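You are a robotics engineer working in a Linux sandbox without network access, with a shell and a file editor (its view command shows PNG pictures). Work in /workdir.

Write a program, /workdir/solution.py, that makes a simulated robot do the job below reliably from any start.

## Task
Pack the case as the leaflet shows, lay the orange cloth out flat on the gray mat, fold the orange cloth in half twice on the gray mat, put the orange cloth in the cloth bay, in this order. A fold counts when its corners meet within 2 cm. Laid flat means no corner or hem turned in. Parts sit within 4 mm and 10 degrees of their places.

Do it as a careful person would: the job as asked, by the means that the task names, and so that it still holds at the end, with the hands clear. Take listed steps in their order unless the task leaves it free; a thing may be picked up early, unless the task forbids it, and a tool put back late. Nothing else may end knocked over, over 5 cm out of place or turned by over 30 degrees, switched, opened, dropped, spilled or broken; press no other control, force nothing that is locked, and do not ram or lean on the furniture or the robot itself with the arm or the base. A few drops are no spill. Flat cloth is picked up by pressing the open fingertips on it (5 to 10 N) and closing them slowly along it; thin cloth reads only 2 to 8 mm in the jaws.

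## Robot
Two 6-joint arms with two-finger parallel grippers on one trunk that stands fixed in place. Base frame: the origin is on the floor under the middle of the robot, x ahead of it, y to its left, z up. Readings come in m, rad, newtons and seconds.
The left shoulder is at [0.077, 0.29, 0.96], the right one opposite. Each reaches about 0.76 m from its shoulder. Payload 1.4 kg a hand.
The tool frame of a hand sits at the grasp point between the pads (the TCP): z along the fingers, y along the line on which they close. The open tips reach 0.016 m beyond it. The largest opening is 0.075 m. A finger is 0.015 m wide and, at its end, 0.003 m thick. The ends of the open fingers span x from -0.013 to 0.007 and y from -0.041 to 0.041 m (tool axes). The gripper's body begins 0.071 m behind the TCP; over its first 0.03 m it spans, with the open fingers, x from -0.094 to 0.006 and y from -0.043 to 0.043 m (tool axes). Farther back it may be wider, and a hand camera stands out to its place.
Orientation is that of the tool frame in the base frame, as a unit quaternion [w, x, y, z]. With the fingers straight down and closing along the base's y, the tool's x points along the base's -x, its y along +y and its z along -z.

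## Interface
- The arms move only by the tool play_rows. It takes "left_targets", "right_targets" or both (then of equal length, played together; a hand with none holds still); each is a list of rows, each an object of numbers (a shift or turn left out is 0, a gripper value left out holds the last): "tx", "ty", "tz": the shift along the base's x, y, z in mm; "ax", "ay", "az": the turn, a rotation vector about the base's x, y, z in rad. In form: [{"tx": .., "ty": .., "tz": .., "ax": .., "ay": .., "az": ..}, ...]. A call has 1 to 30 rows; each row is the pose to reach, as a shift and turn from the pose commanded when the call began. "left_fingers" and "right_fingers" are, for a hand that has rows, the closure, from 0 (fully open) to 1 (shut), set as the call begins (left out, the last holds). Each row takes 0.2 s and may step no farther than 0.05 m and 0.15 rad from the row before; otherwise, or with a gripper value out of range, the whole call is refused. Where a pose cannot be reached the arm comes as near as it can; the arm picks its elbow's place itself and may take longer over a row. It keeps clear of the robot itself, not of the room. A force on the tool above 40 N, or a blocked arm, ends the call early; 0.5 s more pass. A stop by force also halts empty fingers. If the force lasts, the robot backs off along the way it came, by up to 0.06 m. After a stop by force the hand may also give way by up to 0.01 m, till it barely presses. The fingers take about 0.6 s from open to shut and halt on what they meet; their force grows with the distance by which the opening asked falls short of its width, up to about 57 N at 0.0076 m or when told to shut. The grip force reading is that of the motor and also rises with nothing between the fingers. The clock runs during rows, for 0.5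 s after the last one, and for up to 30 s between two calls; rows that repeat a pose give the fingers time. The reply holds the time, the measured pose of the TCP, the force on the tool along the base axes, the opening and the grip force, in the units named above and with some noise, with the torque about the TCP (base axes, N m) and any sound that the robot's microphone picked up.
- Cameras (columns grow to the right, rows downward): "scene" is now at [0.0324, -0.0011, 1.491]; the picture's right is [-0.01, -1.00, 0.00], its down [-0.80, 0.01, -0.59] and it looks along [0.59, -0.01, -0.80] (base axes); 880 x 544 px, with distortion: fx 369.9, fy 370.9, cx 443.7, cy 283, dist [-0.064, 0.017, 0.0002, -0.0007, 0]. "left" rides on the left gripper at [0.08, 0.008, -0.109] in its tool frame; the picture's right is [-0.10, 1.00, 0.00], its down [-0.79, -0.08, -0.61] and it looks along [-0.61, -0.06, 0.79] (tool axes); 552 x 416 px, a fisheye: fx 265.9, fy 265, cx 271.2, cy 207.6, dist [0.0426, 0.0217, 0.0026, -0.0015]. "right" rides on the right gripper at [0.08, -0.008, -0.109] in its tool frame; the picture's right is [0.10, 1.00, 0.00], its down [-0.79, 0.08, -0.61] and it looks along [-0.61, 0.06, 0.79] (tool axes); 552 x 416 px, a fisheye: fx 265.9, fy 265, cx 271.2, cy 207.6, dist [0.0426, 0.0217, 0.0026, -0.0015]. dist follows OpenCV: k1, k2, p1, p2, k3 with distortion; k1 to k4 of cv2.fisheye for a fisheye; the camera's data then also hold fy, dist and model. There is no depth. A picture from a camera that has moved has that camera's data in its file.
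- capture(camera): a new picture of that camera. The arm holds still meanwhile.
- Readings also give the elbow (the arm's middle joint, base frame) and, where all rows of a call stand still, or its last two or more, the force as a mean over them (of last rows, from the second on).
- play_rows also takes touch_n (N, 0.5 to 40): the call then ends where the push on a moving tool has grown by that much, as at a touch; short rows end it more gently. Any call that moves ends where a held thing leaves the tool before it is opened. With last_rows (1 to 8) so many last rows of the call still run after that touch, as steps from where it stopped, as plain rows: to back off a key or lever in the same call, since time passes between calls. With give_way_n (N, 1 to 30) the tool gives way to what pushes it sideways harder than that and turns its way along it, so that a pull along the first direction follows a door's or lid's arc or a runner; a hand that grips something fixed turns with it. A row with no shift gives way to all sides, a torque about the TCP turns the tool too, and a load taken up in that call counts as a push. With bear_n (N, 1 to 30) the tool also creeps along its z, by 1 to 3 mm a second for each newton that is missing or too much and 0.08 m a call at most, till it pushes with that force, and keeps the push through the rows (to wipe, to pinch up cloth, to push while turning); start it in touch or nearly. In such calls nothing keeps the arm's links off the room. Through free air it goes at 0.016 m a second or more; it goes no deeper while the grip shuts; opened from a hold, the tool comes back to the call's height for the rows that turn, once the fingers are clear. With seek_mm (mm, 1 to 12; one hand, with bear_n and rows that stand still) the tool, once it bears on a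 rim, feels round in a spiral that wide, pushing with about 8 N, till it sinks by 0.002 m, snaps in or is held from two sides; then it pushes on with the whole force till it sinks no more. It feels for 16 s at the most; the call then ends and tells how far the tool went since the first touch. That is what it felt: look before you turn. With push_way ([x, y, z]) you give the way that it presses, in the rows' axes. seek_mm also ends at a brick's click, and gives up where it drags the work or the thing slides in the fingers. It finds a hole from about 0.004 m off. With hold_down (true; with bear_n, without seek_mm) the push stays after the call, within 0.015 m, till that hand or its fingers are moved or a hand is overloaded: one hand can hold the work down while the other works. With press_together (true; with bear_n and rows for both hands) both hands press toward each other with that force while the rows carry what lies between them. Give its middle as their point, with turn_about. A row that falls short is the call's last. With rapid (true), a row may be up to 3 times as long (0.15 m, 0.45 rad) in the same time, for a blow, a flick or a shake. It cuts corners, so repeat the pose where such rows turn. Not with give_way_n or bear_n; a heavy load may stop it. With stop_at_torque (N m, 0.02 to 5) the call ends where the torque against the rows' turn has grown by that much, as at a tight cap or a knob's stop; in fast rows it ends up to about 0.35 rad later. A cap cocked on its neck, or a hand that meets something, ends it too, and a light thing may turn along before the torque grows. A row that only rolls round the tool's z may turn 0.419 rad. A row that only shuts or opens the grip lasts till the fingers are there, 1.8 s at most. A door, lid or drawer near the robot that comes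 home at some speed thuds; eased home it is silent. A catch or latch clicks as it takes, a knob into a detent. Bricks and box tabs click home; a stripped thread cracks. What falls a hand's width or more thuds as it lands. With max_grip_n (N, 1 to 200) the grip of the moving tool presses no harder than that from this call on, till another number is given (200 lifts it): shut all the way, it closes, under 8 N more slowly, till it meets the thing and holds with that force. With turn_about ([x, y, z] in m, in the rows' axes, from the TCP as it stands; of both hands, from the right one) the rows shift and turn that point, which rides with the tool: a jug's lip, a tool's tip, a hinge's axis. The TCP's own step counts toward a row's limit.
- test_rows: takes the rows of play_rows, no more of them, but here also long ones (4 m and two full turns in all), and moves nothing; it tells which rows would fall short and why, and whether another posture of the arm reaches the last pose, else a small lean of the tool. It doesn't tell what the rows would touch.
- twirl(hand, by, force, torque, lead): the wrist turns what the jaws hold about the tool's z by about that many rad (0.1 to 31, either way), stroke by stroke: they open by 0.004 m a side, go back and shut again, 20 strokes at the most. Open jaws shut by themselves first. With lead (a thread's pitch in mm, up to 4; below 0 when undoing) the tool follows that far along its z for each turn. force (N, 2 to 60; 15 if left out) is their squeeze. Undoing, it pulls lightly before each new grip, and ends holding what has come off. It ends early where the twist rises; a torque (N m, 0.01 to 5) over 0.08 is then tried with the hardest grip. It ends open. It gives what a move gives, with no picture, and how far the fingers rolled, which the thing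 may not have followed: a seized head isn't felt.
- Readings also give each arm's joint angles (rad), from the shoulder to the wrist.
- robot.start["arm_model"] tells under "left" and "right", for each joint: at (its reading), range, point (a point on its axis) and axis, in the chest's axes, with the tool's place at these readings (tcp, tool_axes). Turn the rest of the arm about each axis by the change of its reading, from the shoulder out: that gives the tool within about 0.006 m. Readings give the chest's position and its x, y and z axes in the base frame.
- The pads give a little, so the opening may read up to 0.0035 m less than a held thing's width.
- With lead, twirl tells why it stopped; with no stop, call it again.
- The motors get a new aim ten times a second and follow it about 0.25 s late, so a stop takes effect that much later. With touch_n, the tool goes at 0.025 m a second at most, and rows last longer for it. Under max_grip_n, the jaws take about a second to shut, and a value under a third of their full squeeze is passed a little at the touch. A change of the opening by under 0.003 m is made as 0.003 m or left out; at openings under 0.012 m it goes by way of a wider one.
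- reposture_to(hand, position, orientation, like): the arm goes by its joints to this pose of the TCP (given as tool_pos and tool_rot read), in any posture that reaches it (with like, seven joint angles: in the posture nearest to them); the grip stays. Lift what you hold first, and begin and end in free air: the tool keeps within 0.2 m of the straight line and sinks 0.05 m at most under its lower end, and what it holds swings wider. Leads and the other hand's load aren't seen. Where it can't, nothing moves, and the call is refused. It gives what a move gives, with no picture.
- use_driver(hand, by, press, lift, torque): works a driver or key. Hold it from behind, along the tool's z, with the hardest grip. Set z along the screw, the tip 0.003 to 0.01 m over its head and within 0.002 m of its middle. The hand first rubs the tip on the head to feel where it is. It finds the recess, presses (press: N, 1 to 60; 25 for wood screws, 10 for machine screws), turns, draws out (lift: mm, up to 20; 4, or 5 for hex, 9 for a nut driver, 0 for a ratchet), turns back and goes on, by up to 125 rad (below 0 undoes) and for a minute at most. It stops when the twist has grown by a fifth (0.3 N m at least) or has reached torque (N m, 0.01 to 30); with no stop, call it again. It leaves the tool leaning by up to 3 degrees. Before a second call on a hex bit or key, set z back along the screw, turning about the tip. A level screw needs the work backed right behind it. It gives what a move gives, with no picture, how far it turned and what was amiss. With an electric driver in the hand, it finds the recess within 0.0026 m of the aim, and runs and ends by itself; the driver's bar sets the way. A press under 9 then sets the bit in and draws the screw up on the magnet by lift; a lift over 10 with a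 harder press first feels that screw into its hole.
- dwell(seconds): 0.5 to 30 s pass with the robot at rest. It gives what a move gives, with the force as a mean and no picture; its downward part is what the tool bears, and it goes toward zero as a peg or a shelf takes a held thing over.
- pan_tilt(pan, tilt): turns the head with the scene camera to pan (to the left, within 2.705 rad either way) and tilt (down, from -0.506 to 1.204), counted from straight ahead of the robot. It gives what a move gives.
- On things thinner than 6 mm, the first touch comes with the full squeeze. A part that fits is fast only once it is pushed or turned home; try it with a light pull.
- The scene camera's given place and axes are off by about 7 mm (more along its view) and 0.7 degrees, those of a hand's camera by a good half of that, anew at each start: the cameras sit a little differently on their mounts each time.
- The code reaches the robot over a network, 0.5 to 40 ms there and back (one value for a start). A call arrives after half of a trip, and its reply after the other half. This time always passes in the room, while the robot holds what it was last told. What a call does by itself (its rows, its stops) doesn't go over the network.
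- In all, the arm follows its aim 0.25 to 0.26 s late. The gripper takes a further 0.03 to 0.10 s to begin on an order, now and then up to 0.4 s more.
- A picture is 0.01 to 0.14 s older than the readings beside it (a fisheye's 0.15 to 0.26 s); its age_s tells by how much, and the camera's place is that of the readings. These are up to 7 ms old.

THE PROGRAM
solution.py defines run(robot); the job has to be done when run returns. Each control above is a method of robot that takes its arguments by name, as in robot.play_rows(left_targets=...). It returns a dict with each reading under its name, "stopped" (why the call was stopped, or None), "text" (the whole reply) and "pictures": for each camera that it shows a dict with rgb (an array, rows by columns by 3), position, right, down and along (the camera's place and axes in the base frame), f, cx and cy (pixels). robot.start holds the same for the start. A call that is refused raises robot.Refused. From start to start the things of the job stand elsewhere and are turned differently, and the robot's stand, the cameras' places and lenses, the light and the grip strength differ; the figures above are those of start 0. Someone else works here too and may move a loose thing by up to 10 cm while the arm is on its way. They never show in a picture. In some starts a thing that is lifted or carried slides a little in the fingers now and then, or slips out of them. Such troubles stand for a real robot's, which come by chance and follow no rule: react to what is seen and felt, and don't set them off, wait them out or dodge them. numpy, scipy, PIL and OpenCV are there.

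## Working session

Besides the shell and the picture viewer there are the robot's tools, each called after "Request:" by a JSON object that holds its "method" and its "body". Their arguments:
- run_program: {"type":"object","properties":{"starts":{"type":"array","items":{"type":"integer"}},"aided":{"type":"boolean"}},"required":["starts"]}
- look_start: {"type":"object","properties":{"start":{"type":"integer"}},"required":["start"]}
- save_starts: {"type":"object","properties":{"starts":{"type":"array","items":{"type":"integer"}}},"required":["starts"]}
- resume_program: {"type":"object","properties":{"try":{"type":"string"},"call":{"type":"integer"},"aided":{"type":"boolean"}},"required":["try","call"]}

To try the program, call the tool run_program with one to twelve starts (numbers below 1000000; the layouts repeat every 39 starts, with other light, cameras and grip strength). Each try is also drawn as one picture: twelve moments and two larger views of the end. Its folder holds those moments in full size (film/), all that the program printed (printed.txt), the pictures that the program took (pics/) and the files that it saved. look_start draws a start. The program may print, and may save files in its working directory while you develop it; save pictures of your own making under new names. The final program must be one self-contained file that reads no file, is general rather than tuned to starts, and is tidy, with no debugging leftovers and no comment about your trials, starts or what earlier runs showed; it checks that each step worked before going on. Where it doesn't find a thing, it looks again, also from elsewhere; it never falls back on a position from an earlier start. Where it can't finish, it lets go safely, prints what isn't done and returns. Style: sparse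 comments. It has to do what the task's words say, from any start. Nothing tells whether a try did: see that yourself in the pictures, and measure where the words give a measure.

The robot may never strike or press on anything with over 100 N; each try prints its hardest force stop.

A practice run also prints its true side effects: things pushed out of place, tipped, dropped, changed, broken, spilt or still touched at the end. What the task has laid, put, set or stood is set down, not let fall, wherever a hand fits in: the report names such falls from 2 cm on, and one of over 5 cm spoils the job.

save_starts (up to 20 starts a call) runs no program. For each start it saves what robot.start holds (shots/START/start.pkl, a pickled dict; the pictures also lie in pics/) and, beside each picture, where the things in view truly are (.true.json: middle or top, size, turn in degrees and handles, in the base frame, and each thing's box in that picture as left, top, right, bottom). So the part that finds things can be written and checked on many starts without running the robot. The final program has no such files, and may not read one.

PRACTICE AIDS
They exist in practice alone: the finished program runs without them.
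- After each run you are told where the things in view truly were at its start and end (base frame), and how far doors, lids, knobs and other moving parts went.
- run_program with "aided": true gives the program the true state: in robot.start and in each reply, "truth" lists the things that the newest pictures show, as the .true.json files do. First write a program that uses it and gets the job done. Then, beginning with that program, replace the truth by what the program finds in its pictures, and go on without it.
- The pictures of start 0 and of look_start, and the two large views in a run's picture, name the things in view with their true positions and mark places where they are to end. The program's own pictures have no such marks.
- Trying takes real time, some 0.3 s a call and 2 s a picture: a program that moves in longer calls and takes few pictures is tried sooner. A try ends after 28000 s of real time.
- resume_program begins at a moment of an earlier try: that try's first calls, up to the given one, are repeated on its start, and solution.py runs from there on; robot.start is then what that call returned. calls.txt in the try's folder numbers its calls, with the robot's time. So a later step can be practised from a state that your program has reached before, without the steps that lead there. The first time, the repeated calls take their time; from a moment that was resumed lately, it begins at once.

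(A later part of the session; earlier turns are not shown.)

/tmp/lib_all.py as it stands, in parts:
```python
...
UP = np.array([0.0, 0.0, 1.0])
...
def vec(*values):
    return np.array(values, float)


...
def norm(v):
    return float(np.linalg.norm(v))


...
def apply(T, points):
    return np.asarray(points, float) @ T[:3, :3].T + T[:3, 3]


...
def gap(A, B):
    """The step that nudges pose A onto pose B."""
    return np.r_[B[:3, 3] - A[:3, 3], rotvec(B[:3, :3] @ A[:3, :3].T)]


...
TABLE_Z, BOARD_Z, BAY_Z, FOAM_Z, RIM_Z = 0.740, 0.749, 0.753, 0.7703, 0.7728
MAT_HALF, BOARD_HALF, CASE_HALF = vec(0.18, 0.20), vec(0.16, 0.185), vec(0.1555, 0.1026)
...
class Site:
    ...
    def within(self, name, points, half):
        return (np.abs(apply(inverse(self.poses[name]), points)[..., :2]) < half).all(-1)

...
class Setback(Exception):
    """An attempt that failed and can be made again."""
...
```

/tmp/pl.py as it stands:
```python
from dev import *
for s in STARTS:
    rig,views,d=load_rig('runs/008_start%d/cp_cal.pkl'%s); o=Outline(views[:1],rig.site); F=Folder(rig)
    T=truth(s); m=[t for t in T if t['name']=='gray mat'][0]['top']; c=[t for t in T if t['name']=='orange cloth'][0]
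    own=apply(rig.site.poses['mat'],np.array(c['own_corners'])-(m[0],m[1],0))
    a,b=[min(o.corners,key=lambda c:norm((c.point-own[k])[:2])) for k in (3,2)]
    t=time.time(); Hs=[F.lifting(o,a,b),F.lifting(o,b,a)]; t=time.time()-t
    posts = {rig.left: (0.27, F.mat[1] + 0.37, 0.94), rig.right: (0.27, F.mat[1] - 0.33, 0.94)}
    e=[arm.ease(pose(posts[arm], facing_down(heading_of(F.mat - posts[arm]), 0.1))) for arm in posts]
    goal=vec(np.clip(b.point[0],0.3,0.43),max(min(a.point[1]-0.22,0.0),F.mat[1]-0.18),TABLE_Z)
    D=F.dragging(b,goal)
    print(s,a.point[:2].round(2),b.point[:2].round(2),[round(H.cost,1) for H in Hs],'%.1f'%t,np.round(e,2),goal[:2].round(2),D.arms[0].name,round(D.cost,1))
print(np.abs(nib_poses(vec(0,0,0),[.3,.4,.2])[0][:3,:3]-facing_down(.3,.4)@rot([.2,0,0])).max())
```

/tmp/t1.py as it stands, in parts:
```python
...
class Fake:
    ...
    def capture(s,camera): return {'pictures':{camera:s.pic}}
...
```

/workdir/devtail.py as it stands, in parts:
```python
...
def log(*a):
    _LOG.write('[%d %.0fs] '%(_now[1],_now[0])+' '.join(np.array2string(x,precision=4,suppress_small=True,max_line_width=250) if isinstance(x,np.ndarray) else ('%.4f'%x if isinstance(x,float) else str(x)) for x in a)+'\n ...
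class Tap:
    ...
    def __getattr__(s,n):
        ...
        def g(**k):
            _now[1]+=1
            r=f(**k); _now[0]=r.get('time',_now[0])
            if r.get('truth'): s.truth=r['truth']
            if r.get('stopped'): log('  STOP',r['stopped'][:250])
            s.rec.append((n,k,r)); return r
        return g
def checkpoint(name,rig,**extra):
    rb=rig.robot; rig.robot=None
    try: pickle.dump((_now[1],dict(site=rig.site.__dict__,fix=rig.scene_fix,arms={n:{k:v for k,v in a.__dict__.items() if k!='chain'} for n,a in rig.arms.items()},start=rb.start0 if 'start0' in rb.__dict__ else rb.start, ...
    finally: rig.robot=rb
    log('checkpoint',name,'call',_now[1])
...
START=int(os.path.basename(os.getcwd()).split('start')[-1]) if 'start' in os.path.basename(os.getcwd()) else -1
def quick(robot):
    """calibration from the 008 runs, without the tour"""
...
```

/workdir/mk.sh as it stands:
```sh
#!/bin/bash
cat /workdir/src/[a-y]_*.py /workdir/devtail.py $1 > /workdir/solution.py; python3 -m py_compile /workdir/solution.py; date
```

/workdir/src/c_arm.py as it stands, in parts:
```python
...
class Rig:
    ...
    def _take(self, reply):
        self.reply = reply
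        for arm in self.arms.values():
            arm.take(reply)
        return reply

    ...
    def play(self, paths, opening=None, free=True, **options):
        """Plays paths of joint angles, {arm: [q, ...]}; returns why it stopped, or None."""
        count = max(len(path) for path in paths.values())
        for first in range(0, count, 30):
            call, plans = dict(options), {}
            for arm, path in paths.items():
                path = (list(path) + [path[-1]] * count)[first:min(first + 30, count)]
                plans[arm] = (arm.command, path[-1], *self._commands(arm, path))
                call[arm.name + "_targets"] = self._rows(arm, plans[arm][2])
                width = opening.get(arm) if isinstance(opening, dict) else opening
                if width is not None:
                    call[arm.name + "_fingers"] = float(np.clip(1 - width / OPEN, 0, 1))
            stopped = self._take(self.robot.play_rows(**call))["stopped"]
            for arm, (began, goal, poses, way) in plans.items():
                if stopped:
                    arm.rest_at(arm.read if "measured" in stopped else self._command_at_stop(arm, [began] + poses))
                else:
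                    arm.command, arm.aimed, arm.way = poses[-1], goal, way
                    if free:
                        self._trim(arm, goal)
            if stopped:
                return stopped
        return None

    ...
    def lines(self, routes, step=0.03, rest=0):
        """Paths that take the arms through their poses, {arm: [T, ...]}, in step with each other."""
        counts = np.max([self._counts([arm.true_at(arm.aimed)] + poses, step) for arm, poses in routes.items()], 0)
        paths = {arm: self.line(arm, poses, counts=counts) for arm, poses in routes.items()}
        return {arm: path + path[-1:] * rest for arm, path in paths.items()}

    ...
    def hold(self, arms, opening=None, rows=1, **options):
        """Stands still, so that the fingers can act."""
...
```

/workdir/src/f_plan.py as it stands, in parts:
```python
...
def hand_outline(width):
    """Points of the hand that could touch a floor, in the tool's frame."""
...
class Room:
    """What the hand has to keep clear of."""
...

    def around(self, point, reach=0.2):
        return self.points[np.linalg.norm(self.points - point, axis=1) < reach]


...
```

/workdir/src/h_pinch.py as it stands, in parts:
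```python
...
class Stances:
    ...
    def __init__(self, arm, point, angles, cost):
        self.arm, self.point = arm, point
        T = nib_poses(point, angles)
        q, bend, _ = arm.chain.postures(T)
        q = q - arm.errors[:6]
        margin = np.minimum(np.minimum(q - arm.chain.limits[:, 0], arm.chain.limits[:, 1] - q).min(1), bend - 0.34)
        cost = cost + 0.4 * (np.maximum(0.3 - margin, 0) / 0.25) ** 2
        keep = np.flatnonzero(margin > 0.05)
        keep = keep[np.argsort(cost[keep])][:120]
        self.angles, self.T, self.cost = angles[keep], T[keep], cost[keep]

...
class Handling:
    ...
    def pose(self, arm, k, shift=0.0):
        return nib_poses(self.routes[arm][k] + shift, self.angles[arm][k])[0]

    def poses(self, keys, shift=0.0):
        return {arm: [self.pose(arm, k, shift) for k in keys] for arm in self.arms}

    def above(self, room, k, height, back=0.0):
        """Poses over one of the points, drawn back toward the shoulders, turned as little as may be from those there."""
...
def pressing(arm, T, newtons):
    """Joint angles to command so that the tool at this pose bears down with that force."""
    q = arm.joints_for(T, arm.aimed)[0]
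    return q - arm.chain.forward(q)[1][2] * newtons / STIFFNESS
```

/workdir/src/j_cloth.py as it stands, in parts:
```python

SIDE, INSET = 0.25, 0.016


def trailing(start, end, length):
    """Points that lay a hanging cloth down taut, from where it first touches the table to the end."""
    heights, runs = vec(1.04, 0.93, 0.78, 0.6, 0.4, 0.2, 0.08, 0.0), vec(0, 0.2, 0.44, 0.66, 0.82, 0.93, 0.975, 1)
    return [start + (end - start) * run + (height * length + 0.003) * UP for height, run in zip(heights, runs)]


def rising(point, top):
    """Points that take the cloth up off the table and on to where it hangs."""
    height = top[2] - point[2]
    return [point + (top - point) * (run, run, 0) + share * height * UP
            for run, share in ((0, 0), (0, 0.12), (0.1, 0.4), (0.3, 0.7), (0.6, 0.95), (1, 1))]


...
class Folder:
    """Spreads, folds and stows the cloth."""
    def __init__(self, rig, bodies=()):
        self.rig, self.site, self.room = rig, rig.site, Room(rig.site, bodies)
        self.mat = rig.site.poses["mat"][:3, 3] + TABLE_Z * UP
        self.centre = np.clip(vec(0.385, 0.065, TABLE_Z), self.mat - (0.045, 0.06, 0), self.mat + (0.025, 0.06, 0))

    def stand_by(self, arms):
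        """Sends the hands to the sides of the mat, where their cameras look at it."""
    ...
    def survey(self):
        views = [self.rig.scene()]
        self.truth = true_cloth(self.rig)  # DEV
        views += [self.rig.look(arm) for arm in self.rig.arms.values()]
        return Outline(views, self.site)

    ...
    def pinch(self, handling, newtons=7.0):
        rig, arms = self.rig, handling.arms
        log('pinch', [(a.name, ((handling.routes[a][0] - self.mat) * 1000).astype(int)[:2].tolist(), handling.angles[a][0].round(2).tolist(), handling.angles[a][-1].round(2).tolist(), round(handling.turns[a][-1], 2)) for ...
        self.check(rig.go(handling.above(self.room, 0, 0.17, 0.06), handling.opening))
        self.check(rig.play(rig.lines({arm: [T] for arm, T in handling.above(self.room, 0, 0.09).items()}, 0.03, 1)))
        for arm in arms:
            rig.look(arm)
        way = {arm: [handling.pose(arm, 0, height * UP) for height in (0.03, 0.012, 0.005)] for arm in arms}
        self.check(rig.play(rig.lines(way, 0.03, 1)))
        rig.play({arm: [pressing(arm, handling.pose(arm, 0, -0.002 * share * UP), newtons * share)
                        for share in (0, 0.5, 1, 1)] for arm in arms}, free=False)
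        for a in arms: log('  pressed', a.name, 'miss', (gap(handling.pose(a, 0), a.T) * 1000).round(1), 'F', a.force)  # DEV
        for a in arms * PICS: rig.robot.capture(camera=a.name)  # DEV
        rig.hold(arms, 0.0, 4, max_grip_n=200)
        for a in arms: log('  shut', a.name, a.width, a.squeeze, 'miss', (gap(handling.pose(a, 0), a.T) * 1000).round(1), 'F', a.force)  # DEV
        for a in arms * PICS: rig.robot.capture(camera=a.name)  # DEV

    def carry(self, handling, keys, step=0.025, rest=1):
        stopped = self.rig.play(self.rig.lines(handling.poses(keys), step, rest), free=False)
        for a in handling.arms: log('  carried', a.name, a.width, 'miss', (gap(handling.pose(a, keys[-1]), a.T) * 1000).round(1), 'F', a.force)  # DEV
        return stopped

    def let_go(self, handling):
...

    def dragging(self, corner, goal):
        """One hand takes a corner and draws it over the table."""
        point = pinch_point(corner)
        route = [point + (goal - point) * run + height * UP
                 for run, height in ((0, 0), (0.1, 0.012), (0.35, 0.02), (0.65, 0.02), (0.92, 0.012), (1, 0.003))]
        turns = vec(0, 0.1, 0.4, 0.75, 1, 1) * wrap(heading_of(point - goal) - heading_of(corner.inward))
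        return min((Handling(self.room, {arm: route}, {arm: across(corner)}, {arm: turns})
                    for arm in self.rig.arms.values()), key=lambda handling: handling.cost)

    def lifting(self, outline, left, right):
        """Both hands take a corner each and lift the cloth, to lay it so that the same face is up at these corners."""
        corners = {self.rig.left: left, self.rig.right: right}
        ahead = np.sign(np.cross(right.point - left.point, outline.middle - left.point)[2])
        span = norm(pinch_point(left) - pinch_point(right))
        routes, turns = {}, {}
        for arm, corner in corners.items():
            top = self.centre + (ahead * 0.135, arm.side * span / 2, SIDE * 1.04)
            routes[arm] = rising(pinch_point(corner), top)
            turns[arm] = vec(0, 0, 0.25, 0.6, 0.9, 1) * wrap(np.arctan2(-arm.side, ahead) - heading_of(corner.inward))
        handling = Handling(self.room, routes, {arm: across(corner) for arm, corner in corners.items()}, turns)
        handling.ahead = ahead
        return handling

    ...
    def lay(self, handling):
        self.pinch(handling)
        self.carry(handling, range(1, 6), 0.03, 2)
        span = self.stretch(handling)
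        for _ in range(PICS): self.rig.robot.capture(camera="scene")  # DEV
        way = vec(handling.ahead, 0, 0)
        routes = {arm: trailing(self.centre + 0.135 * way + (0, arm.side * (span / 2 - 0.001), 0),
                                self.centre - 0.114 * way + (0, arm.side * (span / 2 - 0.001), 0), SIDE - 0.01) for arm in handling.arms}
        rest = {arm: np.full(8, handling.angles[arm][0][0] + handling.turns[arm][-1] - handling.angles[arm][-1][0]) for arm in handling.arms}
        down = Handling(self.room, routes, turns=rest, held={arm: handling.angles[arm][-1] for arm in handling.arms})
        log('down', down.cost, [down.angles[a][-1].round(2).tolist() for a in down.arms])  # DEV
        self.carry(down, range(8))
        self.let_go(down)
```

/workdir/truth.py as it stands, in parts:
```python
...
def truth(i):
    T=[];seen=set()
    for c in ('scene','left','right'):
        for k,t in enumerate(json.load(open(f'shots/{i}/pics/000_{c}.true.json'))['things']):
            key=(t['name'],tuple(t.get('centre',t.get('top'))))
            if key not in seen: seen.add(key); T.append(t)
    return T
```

```bash
cd /workdir && grep -h -E "stretch|carried|down" runs/015_start1/log.txt runs/015_start33/log.txt | cut -c1-150 | head -32; python3 - <<'E'
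import pickle
s,rec=pickle.load(open('/workdir/runs/015_start1/rec.pkl','rb'))
for i in range(18,23): print(i+1,[l for l in rec[i][2]['text'].split('\n') if ':' not in l[:28] or 'would' in l])
E
```

```text
[19 29s]   carried left 0.0019 miss [ 15.8 -13.8  14.1 -58.1 -56.9  -5.1] F [-6.71  2.4  -3.78]
[19 29s]   carried right 0.0017 miss [  8.8  10.7  14.5 -42.8 -14.7 -30.3] F [6.32 4.39 3.6 ]
[20 30s]    stretch 0.1480 behind 0.0226 0.0019 0.0017 -2.4000 3.0000
[21 30s] down 4.4930 [[-0.64, 0.0, 0.25], [-1.15, -0.3, 0.0]]
[22 35s]   carried left 0.0019 miss [ 19.7  -8.   15.  -50.5 -66.6  11.2] F [0.8 0.  2.2]
[22 35s]   carried right 0.0017 miss [ 12.    8.2  18.8 -34.9 -35.6 -29.2] F [1.3 0.  1.1]
[44 67s]   carried left 0.0019 miss [  1.2  -0.8   2.2 -11.4   6.6   3.1] F [2.57 0.46 1.24]
[44 67s]   carried right 0.0022 miss [-0.1 -0.5 -3.  -1.2  3.2 -1.1] F [ 0.24  0.97 -0.92]
[45 68s]    stretch 0.1709 behind 0.0034 0.0019 0.0022 -1.6000 3.4000
[46 69s]    stretch 0.1829 behind 0.0014 0.0019 0.0022 -1.6000 2.3000
[47 70s]    stretch 0.1949 behind -0.0003 0.0019 0.0022 -2.0000 2.3000
[48 71s]    stretch 0.2069 behind 0.0002 0.0019 0.0022 -2.0000 2.0000
[49 72s]    stretch 0.2189 behind -0.0003 0.0019 0.0022 -2.2000 3.3000
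[50 73s]    stretch 0.2309 behind 0.0086 0.0019 0.0022 -2.2000 4.1000
[51 74s]    stretch 0.2429 behind 0.0168 0.0019 0.0022 -4.0000 4.6000
[52 74s] down 0.2539 [[-2.21, 0.0, 0.0], [-0.79, 0.15, 0.0]]
[53 79s]   carried left 0.0019 miss [  4.   -3.4   3.1 -23.6  -2.7   6.1] F [-4.2 -0.5  1.5]
[53 79s]   carried right 0.0022 miss [ 0.3  5.1  1.7 22.2 -9.   1.4] F [5.8 2.1 1.2]
[19 34s]   carried left 0.0016 miss [  8.2  -0.4   3.4 -17.  -28.5  -0.5] F [-5.83  0.75 -3.49]
[19 34s]   carried right 0.0022 miss [-0.2  0.1 -1.7 -5.6  1.5  6.9] F [-4.45 -2.14 -1.89]
[20 35s]    stretch 0.1660 behind 0.0013 0.0016 0.0022 -2.1000 -0.9000
[21 36s]    stretch 0.1780 behind 0.0009 0.0016 0.0022 -1.3000 5.4000
[22 37s]    stretch 0.1900 behind -0.0006 0.0016 0.0022 -1.3000 2.6000
[23 38s]    stretch 0.2020 behind -0.0008 0.0016 0.0022 -1.4000 2.7000
[24 39s]    stretch 0.2140 behind -0.0023 0.0016 0.0022 -1.2000 3.0000
[25 40s]    stretch 0.2260 behind -0.0000 0.0016 0.0022 -0.8000 2.8000
[26 41s]    stretch 0.2380 behind 0.0021 0.0016 0.0022 -1.2000 4.3000
[27 42s]    stretch 0.2500 behind 0.0129 0.0016 0.0022 -1.1000 3.7000
[28 42s] down 3.9651 [[-1.24, 0.15, 0.0], [-1.38, -0.3, 0.25]]
[29 47s]   carried left 0.0016 miss [  6.6  -2.1   2.6 -20.6 -19.  -13.5] F [1.  0.3 1.9]
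[29 47s]   carried right 0.0022 miss [  9.2   5.4   9.5  42.5 -22.3   2. ] F [2.  0.2 7.3]
[51 78s]   carried left 0.0022 miss [ 231.5    7.9 -221.3   -1.5   22.8  273.1] F [ 0.3  0.4 -0.3]
19 ["left joints allow a turn about the tool's z of: [1.571, -2.443]", "right joints allow a turn about the tool's z of: [0.0, -0.873]"]
20 ["left joints allow a turn about the tool's z of: [1.571, -2.443]", "right joints allow a turn about the tool's z of: [0.0, -1.047]"]
21 ['taken']
22 ["left joints allow a turn about the tool's z of: [2.094, -2.269]", "right joints allow a turn about the tool's z of: [0.0, -1.745]"]
23 ['taken']
```

```bash
cd /workdir && python3 - <<'E'
import pickle,glob,collections
s,rec=pickle.load(open('/workdir/runs/015_start1/rec.pkl','rb'))
print(rec[18][2]['text'][:1200]); print([k for k in rec[18][2]])
for run in sorted(glob.glob('runs/015*')):
  s,rec=pickle.load(open(run+'/rec.pkl','rb'))
  for i,(n,k,r) in enumerate(rec):
    if n=='play_rows':
        rows=len(k.get('left_targets',k.get('right_targets')))
        t0=[x[2]['time'] for x in rec[:i] if 'time' in x[2]]
        extra=[l for l in r['text'].split('\n') if not l.startswith(('time','left_','right_','chest','head','left joints','right joints'))]
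        if extra: print(run,i+1,extra)
E
```

```text
time: 28.9
left_tool_pos: [0.5355, 0.1191, 1.0318]
left_tool_rot: [0.309, 0.358, 0.873, -0.12]
left_contact_force: [-5.7, 2.5, -2.8]
left_mean force: [-6.71, 2.4, -3.78]
left_ft_torque: [-0.05, -0.01, -0.05]
left_gripper_width: 0.0019
left_gripper_force: 56.9
left_joint angles: [0.304, 0.55, 0.0, 1.004, 0.965, 1.29, -0.384]
left_elbow: [0.2111, 0.2532, 1.1851]
right_tool_pos: [0.5277, 0.0017, 1.0422]
right_tool_rot: [0.143, 0.626, 0.723, 0.254]
right_contact_force: [6.1, 3.0, 3.2]
right_mean force: [6.32, 4.39, 3.6]
right_ft_torque: [-0.06, 0.08, 0.04]
right_gripper_width: 0.0017
right_gripper_force: 57.0
right_joint angles: [0.531, 0.572, 0.0, 1.018, 0.967, 1.674, 1.927]
right_elbow: [0.2012, -0.218, 1.182]
left joints allow a turn about the tool's z of: [1.571, -2.443]
right joints allow a turn about the tool's z of: [0.0, -0.873]
chest position: [-0.0, -0.0002, 0.96]
chest axes: [[1.0, 0.0, 0.0], [0.0, 1.0, 0.0], [0.0, 0.0, 1.0]]
head pan, tilt: [0.126, 1.103]
['stopped', 'text', 'time', 'left_tool_pos', 'left_tool_rot', 'left_contact_force', 'left_mean force', 'left_ft_torque', 'left_gripper_width', 'left_gripper_force', 'left_joint angles', 'left_elbow', 'right_tool_pos', 'right_tool_rot', 'right_contact_force', 'right_mean force', 'right_ft_torque', 'right_gripper_width', 'right_gripper_force', 'right_joint angles', 'right_elbow', "left joints allow a turn about the tool's z of", "right joints allow a turn about the tool's z of", 'chest position', 'chest axes', 'head pan, tilt', 'truth', 'pictures']
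runs/015_start1 13 ["left hand out of reach, approached as far as the arm can: row 2 (row 2: the arm would meet the robot's body; short by 0.009 m and 0.035 rad)"]
runs/015_start11 49 ['stopped in row 4 (right hand): the held thing left the tool; the commanded pose is now the measured one']
runs/015_start33 13 ["left hand out of reach, approached as far as the arm can: row 3 (row 3: the arm would meet the robot's body; short by 0.01 m and 0.035 rad)"]
runs/015_start33 51 ['stopped in row 3 (right hand): the held thing left the tool; the commanded pose is now the measured one']
```

```bash
cd /workdir && python3 - <<'E'
import pickle,glob
for run in sorted(glob.glob('runs/011*'))+sorted(glob.glob('runs/014*')):
  s,rec=pickle.load(open(run+'/rec.pkl','rb'))
  for i,(n,k,r) in enumerate(rec):
    if n=='play_rows':
        extra=[l[:150] for l in r['text'].split('\n') if 'reach' in l or 'short' in l]
        if extra: print(run,i+1,extra)
E
cat src/g_pack.py
```

```text
POCKET_DEPTH = 0.0173
# The leaflet's steps: part, its place in the case, its turn there, the height at which it starts to go in.
LEAFLET = [
    [("splicing roll", (*SHORT_PEG[:2], FOAM_Z), 0.0, SHORT_PEG[2]),
     ("red leader roll", (*TALL_PEG[:2], FOAM_Z), 0.0, TALL_PEG[2]),
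     ("splicing block", (*SLOT, FOAM_Z - POCKET_DEPTH), np.pi / 2, FOAM_Z)],
    [("oil bottle", (*POCKETS["oil bottle"][:2], FOAM_Z - POCKET_DEPTH), 0.0, FOAM_Z),
     ("head brush", (*POCKETS["head brush"][:2], FOAM_Z - POCKET_DEPTH), 0.0, FOAM_Z),
     ("green leader roll", (*TALL_PEG[:2], FOAM_Z + 0.016), 0.0, TALL_PEG[2])],
    [("swab tube", (*POCKETS["swab tube"][:2], FOAM_Z - POCKET_DEPTH), 0.0, FOAM_Z),
     ("cleaner bottle", (*POCKETS["cleaner bottle"][:2], FOAM_Z - POCKET_DEPTH), 0.0, FOAM_Z)]]
SURE, LET_GO = 0.72, 0.002
# Where to aim beside a part's place, try after try, in mm along the tool's x and y.
TRIES = ((0, 0), (0, 0), (-1.3, 0), (1.3, 0), (-2.6, 0), (2.6, 0), (0, 1.2), (0, -1.2))


class Part:
    def __init__(self, name, place, turn, mouth):
        self.name, self.shape, self.place, self.mouth = name, SHAPES[name], pose(place, rot_z(turn)), mouth
        self.T, self.packed = None, False

    @property
    def centre(self):
        return apply(self.T, self.shape.height / 2 * UP)

    @property
    def upright(self):
        return self.T[2, 2] > 0.8

    def body(self, T=None):
        return apply(self.T if T is None else T, self.shape.hull)


class Setback(Exception):
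    """An attempt that failed and can be made again."""


class Packer:
    """Packs the parts into the case with the right arm."""

    def __init__(self, rig):
        self.rig, self.arm, self.site = rig, rig.right, rig.site
        self.steps = [[Part(*row) for row in step] for step in LEAFLET]
        self.parts = [part for step in self.steps for part in step]
        self.held, self.load, self.outline = None, None, None

    def others(self, part=None):
        return [other for other in self.parts if other is not part and other.T is not None]

    def goal(self, part):
        return self.site.poses["case"] @ part.place

    def look(self, part=None, pressing=False):
        """A picture from the hand, with what stands before the given part marked as hiding it."""
        bodies = [other.body()[::4] for other in self.others(part)]
        own = [] if part is None else [part.body() if self.load is None else apply(self.arm.T, self.load)]
        view = self.rig.look(self.arm, bodies + own, pressing)
        for body, behind in itertools.product(bodies, own):
            if norm(body.mean(0) - view.eye) < norm(behind.mean(0) - view.eye) and body[:, 2].max() > behind[:, 2].min():
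                view.cover(body, 2)
        return view

    # Finding the parts

    def adopt(self, part, views, spots, floor=SURE):
        """Looks for the part at these spots; takes the best sighting that is sure and not inside another part."""
        taken = [other.centre for other in self.others(part)]
        for sighting in seek(views, self.site, part.shape, spots):
            if sighting.score > floor and all(norm(sighting.centre - centre) > 0.015 for centre in taken):
                part.T, part.packed = sighting.T, False
                log('found', part.name, sighting.centre, 'up', sighting.T[2, 2], sighting.colour, sighting.fit.share)  # DEV
                if isinstance(part.shape, Block):
                    self.find_groove(part, views)
                return True
        return False

    @staticmethod
    def find_groove(part, views):
        flipped = part.T @ pose(part.shape.height * UP, rot([np.pi, 0, 0]))
        this, other = (part.shape.grooved(views, T) for T in (part.T, flipped))
        if (0.08 if this is None else this) < (0.08 if other is None else other):
            part.T = flipped

    def survey(self, views=None):
        """Finds the parts whose places are not known: beside the case first, then all over the table."""
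        near = [(0.06, -0.21, 0.5), (-0.02, -0.25, -0.9), (-0.04, -0.26, 1.2), (-0.06, -0.17, -1.4)]
        wide = [(0.0, -0.02, 0.0), (-0.02, 0.05, 1.0), (0.05, -0.3, -1.4), (0.04, -0.12, 1.4)]
        for stops, spots in (([], table_spots(self.site)), (near, table_spots(self.site)),
                             (wide, np.vstack([table_spots(self.site), table_spots(self.site, (-0.2, 0.16), (-0.11, 0.5))]))):
            if stops or views:
                views = list(views or []) if stops is not near else []
                for x, y, yaw in stops:
                    self.travel(self.rig.hover(self.arm, apply(self.site.poses["case"], (x, y, 0.95)), yaw), OPEN)
                    views.append(self.look())
                if stops is wide:
                    self.rig.park([self.arm])
                    self.rig.face(apply(self.site.poses["case"], (0, -0.1, TABLE_Z)))
                    views.append(self.rig.scene())
                for part in self.parts:
                    if part.T is None and not self.sits(part, views):
                        self.adopt(part, views, spots)
            if all(part.T is not None for part in self.parts):
                return

    def keep_track(self, view, part):
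        """Forgets the places of the loose parts near this one that are no longer where they were."""
        for other in self.others():
            if not other.packed and norm(other.centre - part.centre) < 0.14:
                colour, sight = (float(v[0]) for v in likeness([view], self.site, other.shape, other.T))
                if sight > 0.8 and colour < 0.0:
                    seen = sight_near([view], self.site, other.shape, other.T)
                    log('not as before', other.name, colour, sight, seen.colour, seen.fit.share, (seen.centre - other.centre) * 1000)  # DEV
                    if seen.fit.share < 0.45 or norm(seen.centre - other.centre) > 0.005:
                        other.T = None

    def sits(self, part, views):
        """Whether the views show the part at its place."""
        goal = self.goal(part)
        seen = Sighting(views, self.site, part.shape, goal, spread(0.0012, 0.03), above=FOAM_Z)
        log('sits', part.name, gap(goal, seen.T) * 1000, seen.colour, seen.fit.share, seen.sight) if seen.score > 0 else 0  # DEV
        if seen.score > 0.5:
            part.T, part.packed = goal, True
        return seen.score > 0.5

    # Moving

    def travel(self, T, opening=None, then=()):
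        """Straight up over all the parts, across to above the pose, and down through it and any further poses."""
        arm, rig = self.arm, self.rig
        for height in CLEAR_Z + np.arange(0.0, 0.1, 0.02):
            start, end = (lifted(P, OPEN, self.load, height) for P in (arm.T, T))
            path = rig.line(arm, [start if arm.ease(start) > -0.06 else lifted(arm.T, OPEN, self.load)], 0.025)
            across = rig.swing(arm, end if arm.ease(end) > -0.06 else lifted(T, OPEN, self.load), start=path[-1])
            if all(norm(gap(P, lifted(P, OPEN, self.load, CLEAR_Z - 0.012))) < 1e-6 for P in map(arm.true_at, across)):
                break
        if opening is not None and opening > arm.width and norm(gap(arm.T, start)) > 0.01:
            self.checked(rig.play({arm: path}))
            path = []
        path += across + rig.line(arm, [T, *then], 0.02, across[-1])
        self.checked(rig.play({arm: path + path[-1:]}, opening))

    @staticmethod
    def checked(stopped):
        if stopped:
            raise Setback(stopped)

    def plan(self, part, barred=(), aside=False):
        """A grasp and the tool's poses to pick and to place: in the case if it can be, else at a better spot."""
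        shape, planner = part.shape, Planner(self.arm, Room(self.site, [p.body()[::3] for p in self.others(part)]))
        planner.barred = list(barred)
        spins = [pose(np.zeros(3), rot_z(angle)) for angle in shape.spins]

        def spots(axes):
            return [(T := self.standing(shape, spot, rot_z(yaw) @ axes),
                     cost + 4 * (norm(T[:2, 2]) - T[:2, 2] @ unit(self.arm.base[:2] - T[:2, 3])))
                    for spot, cost in self.free_spots(part) for yaw in np.arange(12) * np.pi / 6]

        if part.upright:
            ways = (shape, plain_grasps(shape), [part.T @ spin for spin in spins])
            home = [(shifted(self.goal(part), LET_GO * UP) @ spin, 0.0) for spin in spins]
            return (not aside and planner.carry(*ways, home)) or planner.carry(*ways, spots(np.eye(3)))
        overturned = part.T[2, 2] < -0.8
        lying = rot(np.cross(vec(0, 1, 0) if overturned else unit(part.T[2, :3] * (1, 1, 0)), UP) * np.pi / 2)
        ways = (shape, turning_grasps(shape, part.T), [part.T])
        return ((not overturned and planner.carry(*ways, spots(np.eye(3)), 1.0))
                or planner.carry(*ways, spots(lying), 1.0))

    def standing(self, shape, spot, axes):
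        T = pose(spot, axes) @ pose(-shape.height / 2 * UP)
        return shifted(T, (spot[2] - apply(T, shape.hull)[:, 2].min()) * UP)

    def free_spots(self, part):
        """A few level places with room around them, each with a cost."""
        spots = table_spots(self.site, (-0.14, 0.13), (-0.36, 0.07))[::7]
        ring = ring_edge(np.zeros(3), 0.045, ANY, 12)[:, :3]
        level = np.abs(self.site.floor(spots[:, None] + ring) - spots[:, 2:]).max(1) < 0.001
        spots = spots[level & (spots[:, 2] < FOAM_Z)]
        room = np.min([np.linalg.norm((spots - other.centre)[:, :2], axis=1) for other in self.others(part)], 0)
        costs = (20 * np.maximum(0.13 - room, 0) + 1.0 * self.site.within("case", spots, CASE_HALF)
                 + 6 * np.abs(np.linalg.norm((spots - self.arm.base)[:, :2], axis=1) - 0.35))
        order = np.argsort(costs + 100 * (room < 0.07))
        return [(spots[k], costs[k]) for k in order[apart(spots[order], 0.06, 3)]]

    def choose(self, part, aside=False):
        """A plan that the robot itself finds clear of its own body, or None."""
        barred = []
        while len(barred) < 12 and (found := self.plan(part, barred, aside)):
            blocked = [T for T in found[2:] if not self.rig.reachable(
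                self.arm, self.rig.swing(self.arm, lifted(T, OPEN)) + [self.arm.joints_for(T)[0]])]
            log('plan', part.name, found[0], [np.r_[T[:3, 3], np.arccos(-T[2, 2]), np.arctan2(-T[1, 0], -T[0, 0])].round(3).tolist() for T in found[2:]], 'blocked', len(blocked))  # DEV
            if not blocked:
                return (part, *found[1:])
            barred += blocked
        return None

    def next_move(self, part):
        """The plan for this part or, where it is hemmed in, for moving a neighbour aside."""
        for other in sorted(self.others(), key=lambda other: norm(other.centre - part.centre)):
            if not other.packed and norm(other.centre - part.centre) < 0.13:
                if move := self.choose(other, aside=other is not part):
                    return move
        part.T = None
        raise Setback("no grasp of the %s is in reach" % part.name)

    def pick(self, part, grasp, pick):
        arm, rig = self.arm, self.rig
        top = part.body()[:, 2].max()
        for height in (CLEAR_Z, top + 0.012):
            high = lifted(pick, OPEN, z=height)
            if height < CLEAR_Z:
                self.checked(rig.move(arm, [high], 0.02, rest=1))
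            else:
                self.travel(high, grasp.opening)
            view, known = self.look(part), len(self.others())
            self.keep_track(view, part)
            if len(self.others()) < known:
                raise Setback("a part was moved")
            seen = sight_near([view], self.site, part.shape, part.T)
            log('near', part.name, (seen.centre - part.centre) * 1000, seen.colour, seen.fit.share, seen.sight, view.located)  # DEV
            if seen.score > 0.55 and seen.sight > 0.4:
                T = aligned(seen.T, part.T, part.shape)
                part.T, pick = T, T @ inverse(part.T) @ pick
        self.checked(rig.line_up(arm, pick, 0.0014))
        rig.hold([arm], 0.0, 2)
        log('grip', arm.width, grasp.width, arm.squeeze, gap(pick, arm.T) * 1000)  # DEV
        if not -0.006 < arm.width - grasp.width < 0.004:
            self.let_go(part, grasp.opening)
            raise Setback("the %s was not gripped" % part.name)
        held = inverse(arm.T) @ part.T
        self.keep(part, shifted(held, (0, -apply(held, apply(grasp.T, PAD))[1], 0)))
        self.anchor(part, self.look(part), part.T[2, 3])

    def keep(self, part, held):
        self.held, self.load = held, apply(held, part.shape.hull[::4])

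    def anchor(self, part, view, z):
        """Learns how the part sits in the fingers, from a picture in which it rests at a known height."""
        T = view.tool @ self.held
        seen = Sighting([view], self.site, part.shape, shifted(T, (z - T[2, 3]) * UP),
                        spread((0.002, 0.002, 0.0002), (0.003, 0.003, 0.02)))
        log('anchor', part.name, gap(self.held, inverse(view.tool) @ seen.T) * 1000, seen.colour, seen.fit.share, view.located)  # DEV
        self.keep(part, inverse(view.tool) @ seen.T)
        self.trace(part, view)

    def trace(self, part, view):
        T = view.tool @ self.held
        self.outline = placed(traced(view, part.shape.edges(T, view)), inverse(T))

    def watch(self, part, grasp, pressing=False):
        """Looks whether the part has slid in the fingers since; returns the view."""
        if self.arm.width < grasp.width - 0.007:
            self.let_go(part, OPEN)
            raise Setback("the %s slipped out" % part.name)
        view = self.look(part, pressing)
        if len(self.outline) < 14:
            self.trace(part, view)
        T, axes = view.tool @ self.held, np.kron(np.eye(2), view.tool[:3, :3])
        cov = axes @ spread((0.006, 0.0005, 0.007), (0.01, 0.15, 0.02)) @ axes.T

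        def edges_of(P, _):
            return placed(self.outline, P)

        still = Fit([view], edges_of, T, 1e-6 * cov, (2,))
        log('   still', still.share, len(self.outline), view.located)  # DEV
        if still.share < 0.6 and still.expected > 12:
            slid = Fit([view], edges_of, search_pose([view], edges_of, T, cov), cov, (4, 3, 2), T, 0.3)
            log('   slid?', slid.share, gap(self.held, inverse(view.tool) @ slid.T) * 1000)  # DEV
            if slid.share > max(still.share + 0.25, 0.55):
                self.keep(part, inverse(view.tool) @ slid.T)
        return view

    def let_go(self, part, opening):
        self.rig.hold([self.arm], opening, 2)
        self.load, part.T = None, None
        self.rig.move(self.arm, [shifted(self.arm.T, 0.015 * UP)], 0.008, free=False)
        self.rig.move(self.arm, [lifted(self.arm.T, opening)], 0.025)

    def tool_for(self, part, T, z):
        """The tool's pose that holds the part at this pose, raised or lowered to this height."""
        T = aligned(T, self.arm.T @ self.held, part.shape)
        return shifted(T, (z - T[2, 3]) * UP) @ inverse(self.held)

    def sink(self, depth, rock=0.0):
        """Goes straight on down, rocking the part about its middle if asked."""
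        arm = self.arm
        low, pivot = shifted(arm.true_at(arm.aimed), -depth * UP), pose(arm.at - 0.025 * UP)
        turns = [(rock * np.cos(a), rock * np.sin(a), 0) for a in np.arange(9) * np.pi / 2] if rock else []
        self.checked(self.rig.move(arm, [low] + [pivot @ pose(np.zeros(3), rot(turn)) @ inverse(pivot) @ low
                                                 for turn in turns] + [low], 0.004, rest=1, free=False))

    def enter(self, part, grasp, goal, may_anchor):
        """One try at the mouth of the part's place; tells whether the part went in."""
        arm, rig = self.arm, self.rig
        for _ in range(2):
            self.checked(rig.line_up(arm, self.tool_for(part, goal, part.mouth + 0.003), 0.0009))
            self.watch(part, grasp)
            miss = gap(arm.T, self.tool_for(part, goal, part.mouth + 0.003))
            log('miss', miss * 1000)  # DEV
            if norm(miss[:2]) < 0.001:
                break
        self.sink(0.01 - miss[2])
        log('pushed', gap(arm.T, self.tool_for(part, goal, part.mouth - 0.007)) * 1000, arm.force)  # DEV
        if (arm.T @ self.held)[2, 3] < part.mouth - 0.0055:
            return True
        view = self.watch(part, grasp, pressing=True)
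        depth = part.mouth - (view.tool @ self.held)[2, 3]
        log('depth', depth * 1000, gap(view.tool, self.tool_for(part, goal, part.mouth)) * 1000)  # DEV
        if depth < 0.0035 and view.located and may_anchor:
            self.anchor(part, view, part.mouth)
        return depth >= 0.0035

    def seat(self, part, grasp, goal):
        """Lowers the entered part to the bottom; tells whether it got there."""
        arm = self.arm
        self.sink((arm.true_at(arm.aimed) @ self.held)[2, 3] - goal[2, 3])
        for rock in (0.0, 0.03, 0.06):
            if rock:
                self.sink(0.003, rock)
            height = (self.watch(part, grasp, pressing=True).tool @ self.held)[2, 3] - goal[2, 3]
            log('down', height * 1000, ((arm.T @ self.held)[2, 3] - goal[2, 3]) * 1000, arm.force)  # DEV
            if height < 0.003:
                return True
        return False

    def insert(self, part, grasp, goal):
        arm = self.arm
        self.travel(shifted(goal, (part.mouth + 0.014 - goal[2, 3]) * UP) @ inverse(self.held))
        self.watch(part, grasp)
        for k, (x, y) in enumerate(TRIES):
            aim = shifted(goal, (x * unit(np.cross(arm.T[:3, 1], UP)) + y * arm.T[:3, 1]) / 1000)
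            if self.enter(part, grasp, aim, k == 0) and self.seat(part, grasp, goal):
                self.let_go(part, grasp.letting_go)
                if not self.sits(part, [self.look()]):
                    raise Setback("the %s is not at its place" % part.name)
                return
            self.checked(self.rig.move(arm, [self.tool_for(part, aim, part.mouth + 0.008)], 0.008, free=False))
        raise Setback("the %s does not go in" % part.name)

    def set_down(self, part, grasp, T):
        self.travel(shifted(T, 0.016 * UP) @ inverse(self.held))
        self.watch(part, grasp)
        self.checked(self.rig.line_up(self.arm, self.tool_for(part, T, T[2, 3] + 0.003), 0.002))
        self.sink((self.arm.T @ self.held)[2, 3] - T[2, 3] + 0.001)
        self.let_go(part, grasp.opening)
        part.T = T

    def carry(self, part, grasp, pick, place):
        """Takes the part to its place in the case or to another spot; after a setback, back to where it stood."""
        part.T = pick @ inverse(grasp.T)
        self.pick(part, grasp, pick)
        target, origin = place @ inverse(grasp.T), self.arm.T @ self.held
        try:
            if norm((target - self.goal(part))[:3, 3]) < 2 * LET_GO:
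                self.insert(part, grasp, shifted(target, -LET_GO * UP))
            else:
                self.set_down(part, grasp, target)
        finally:
            if self.load is not None:
                self.set_down(part, grasp, origin)

    def pack(self, part):
        for _ in range(9):
            try:
                if any(other.T is None for other in self.parts):
                    self.survey()
                if part.packed:
                    return
                if part.T is None:
                    raise Unfinished("the %s was not found" % part.name)
                self.carry(*self.next_move(part))
            except Setback as setback:
                log('SETBACK', setback)  # DEV
                print("Trying again:", setback)
                if self.load is not None:
                    raise Unfinished("a part could not be set down") from setback
        if not part.packed:
            raise Unfinished("the %s is not packed" % part.name)


def aligned(T, like, shape):
    """The pose T of a part, spun about its own axis, if it is round, to lie as near as it can to another."""
    if isinstance(shape, Block):
        return T
    own = T[:3, :3].T @ like[:3, :3]
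    return T @ pose(np.zeros(3), rot_z(np.arctan2(own[1, 0] - own[0, 1], own[0, 0] + own[1, 1])))
```

```bash
cd /workdir && python3 - <<'E'
s=open('src/c_arm.py').read()
s=s.replace('''            stopped = self._take(self.robot.play_rows(**call))["stopped"]
''','''            reply = self._take(self.robot.play_rows(**call))
            stopped = reply["stopped"] or ("as far as the arm can" in reply["text"] and "the arm fell short") or None
''')
open('src/c_arm.py','w').write(s)
s=open('devtail.py').read()
s=s.replace("            s.rec.append((n,k,r)); return r","            for l in r.get('text','').split('\\n'):\n                if 'as far as the arm' in l and n!='test_rows': log('  SHORT',l[:200])\n            s.rec.append((n,k,r)); return r")
open('devtail.py','w').write(s)

s=open('src/f_plan.py').read()
s=s.replace('''    def around(self''','''    def over_case(self, T, width):
        """Whether the hand at this pose stays above the case and its board."""
        points = apply(T, hand_outline(width)) + 0.005 * np.array([[[1, 1, 0]], [[1, -1, 0]], [[-1, 1, 0]], [[-1, -1, 0]]])
        floor = self.site.floor(points)
        return not np.any((floor > BAY_Z * self.site.within("case", points, CASE_HALF)) & (floor > TABLE_Z)
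                          & (points[..., 2] < floor + 0.004))

    def around(self''')
open('src/f_plan.py','w').write(s)

s=open('src/h_pinch.py').read()
s=s.replace("> 0.009\n                and self","> 0.009 and room.over_case(T, opening)\n                and self")
s=s.replace("keep = np.flatnonzero(margin > 0.05)","keep = np.flatnonzero(margin > 0.07)")
open('src/h_pinch.py','w').write(s)

s=open('src/j_cloth.py').read()
s=s.replace("SIDE, INSET = 0.25, 0.016","SIDE, INSET = 0.26, 0.021")
a=s.index('def trailing'); b=s.index('def rising')
s=s[:a]+'''def trailing(start, end, length):
    """Points that lay a hanging cloth down taut, from where it first touches the table to the end."""
    heights, runs = vec(1.04, 0.93, 0.7, 0.45, 0.2, 0.06, 0.025, 0.0), vec(0, 0.1, 0.29, 0.5, 0.73, 0.88, 0.95, 1)
    return [start + (end - start) * run + (height * length + 0.003) * UP for height, run in zip(heights, runs)]


'''+s[b:]
s=s.replace('''        self.rig, self.site, self.room = rig, rig.site, Room(rig.site, bodies)
''','''        guard = np.mgrid[0.176:0.177, -0.44:0.441:0.011, TABLE_Z:0.87:0.012].reshape(3, -1).T
        self.rig, self.site, self.room = rig, rig.site, Room(rig.site, [guard, *bodies])
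''')
s=s.replace('''        rig.hold(arms, 0.0, 4, max_grip_n=200)
        for a in arms: log('  shut', a.name, a.width, a.squeeze, 'miss', (gap(handling.pose(a, 0), a.T) * 1000).round(1), 'F', a.force)  # DEV
''','''        rig.hold(arms, 0.0, 2)
        for a in arms: log('  shut', a.name, a.width, a.squeeze, 'miss', (gap(handling.pose(a, 0), a.T) * 1000).round(1), 'F', a.force)  # DEV
        weak = [arm for arm in arms if arm.squeeze < 40]
        if weak:
            rig.hold(weak, 0.0, 1)
            for a in arms: log('  again', a.name, a.width, a.squeeze)  # DEV
        rig.play(rig.lines(handling.poses([0], 0.001 * UP), rest=1), free=False)
        weak = [arm for arm in arms if arm.squeeze < 40]
        if weak:
            for a in arms: log('  eased', a.name, a.width, a.squeeze)  # DEV
            rig.hold(weak, 0.0, 1)
            for a in arms: log('  again2', a.name, a.width, a.squeeze)  # DEV
        if any(arm.width < 0.0009 for arm in arms):
            self.let_go(handling, 0)
            raise Setback("the cloth was not pinched")
''')
s=s.replace("stopped = self.rig.play(self.rig.lines(handling.poses(keys), step, rest), free=False)","stopped = self.rig.play(self.rig.lines(handling.poses(keys), step, rest))")
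s=s.replace("log('  carried', a.name, a.width,","log('  carried', a.name, a.width, a.squeeze,")
a=s.index('    def let_go'); b=s.index('    def dragging')
s=s[:a]+'''    def let_go(self, handling, k=-1, newtons=0.0):
        rig, arms = self.rig, handling.arms
        if newtons:
            rig.play({arm: [pressing(arm, handling.pose(arm, k, -0.004 * UP), newtons)] * 2 for arm in arms}, free=False)
        for a in arms * PICS: rig.robot.capture(camera=a.name)  # DEV
        rig.hold(arms, handling.opening, 2)
        for a in arms * PICS: rig.robot.capture(camera=a.name)  # DEV
        near, far = handling.above(self.room, k, 0.09), handling.above(self.room, k, 0.17, 0.06)
        rig.play(rig.lines({arm: [handling.pose(arm, k, 0.03 * UP), near[arm], far[arm]] for arm in arms}))
        self.stand_by(arms)

'''+s[b:]
s=s.replace("top = self.centre + (ahead * 0.135,","top = self.centre + (ahead * 0.15,")
s=s.replace("self.centre + 0.135 * way","self.centre + 0.15 * way").replace("self.centre - 0.114 * way","self.centre - 0.125 * way")
s=s.replace("        self.let_go(down)\n","        self.let_go(down, newtons=PRESS)\n")
open('src/j_cloth.py','w').write(s)
E
cat > /tmp/e4.py <<'E'
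PICS=0
PRESS=3.0 if START in (0,11) else 0.0
def experiment(robot):
    rig=quick(robot); F=Folder(rig); F.stand_by(rig.arms.values())
    for n in range(4):
      try:
        o=F.survey(); own=F.truth[0]
        log('area',o.area,[(((c.point-F.mat)*1000).astype(int)[:2].tolist(),round(np.degrees(c.angle)),round(float(c.flaw),1)) for c in o.corners])
        true={}
        for k in range(4):
            c=min(o.corners,key=lambda c:norm((c.point-own[k])[:2]))
            if norm((c.point-own[k])[:2])<0.012: true[k]=c
        pairs=sorted([(true[k],true[(k+1)%4]) for k in range(4) if k in true and (k+1)%4 in true],key=lambda p:p[0].flaw+p[1].flaw)
        log('true',list(true))
        if not pairs: break
        a,b=pairs[0]; t=_time.time()
        H=min([F.lifting(o,a,b),F.lifting(o,b,a)],key=lambda h:h.cost); log('LIFT',H.cost,_time.time()-t)
        if H.cost<(4 if n==0 else 12): F.lay(H); checkpoint('lay%d'%n,rig)
        else:
            p,q=sorted((a,b),key=lambda c:c.point[1])
            goal=vec(np.clip(p.point[0],0.3,0.43),max(min(q.point[1]-0.22,0.0),F.mat[1]-0.16),TABLE_Z)
            H=F.dragging(p,goal); log('DRAG',H.cost,goal-F.mat)
            F.pinch(H); F.carry(H,range(1,6)); F.let_go(H,newtons=PRESS)
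      except Setback as e: log('SETBACK',e)
    F.survey()
E
./py.sh /tmp/pl.py; ./mk.sh /tmp/e4.py
```

```text
0 [0.39 0.25] [0.54 0.15] [inf, inf] 0.0 [0.17 0.37] [0.43 0.  ] left 0.1
1 [0.29 0.18] [0.45 0.12] [9.2, inf] 0.4 [0.21 0.39] [ 0.43 -0.04] left 0.0
4 [0.41 0.13] [0.41 0.03] [5.5, inf] 0.6 [0.19 0.4 ] [ 0.41 -0.09] right 0.0
7 [0.33 0.11] [0.48 0.01] [3.5, 32.6] 1.2 [0.25 0.34] [ 0.43 -0.11] right 0.3
8 [0.23 0.19] [0.37 0.17] [inf, inf] 0.0 [-0.15  0.37] [0.37 0.01] left 0.0
11 [0.25 0.13] [ 0.4  -0.01] [2.2, inf] 1.1 [0.26 0.32] [ 0.4  -0.09] right 0.0
14 [0.23 0.1 ] [0.4  0.03] [inf, inf] 1.1 [0.22 0.34] [ 0.4  -0.09] right 0.1
19 [0.3  0.14] [0.47 0.12] [inf, inf] 0.4 [0.17 0.42] [ 0.43 -0.04] left 0.0
25 [0.36 0.17] [0.53 0.12] [8.3, 5.6] 0.8 [0.24 0.38] [ 0.43 -0.05] left 0.1
32 [0.48 0.12] [ 0.39 -0.03] [3.0, inf] 3.0 [0.22 0.29] [ 0.39 -0.1 ] right 0.0
33 [0.25 0.21] [0.41 0.13] [inf, 18.2] 0.6 [-0.09  0.3 ] [ 0.41 -0.01] left 0.0
35 [0.27 0.23] [0.41 0.12] [7.5, inf] 0.8 [0.21 0.32] [0.41 0.  ] left 0.1
1.1102230246251565e-16
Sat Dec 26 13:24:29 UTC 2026
```

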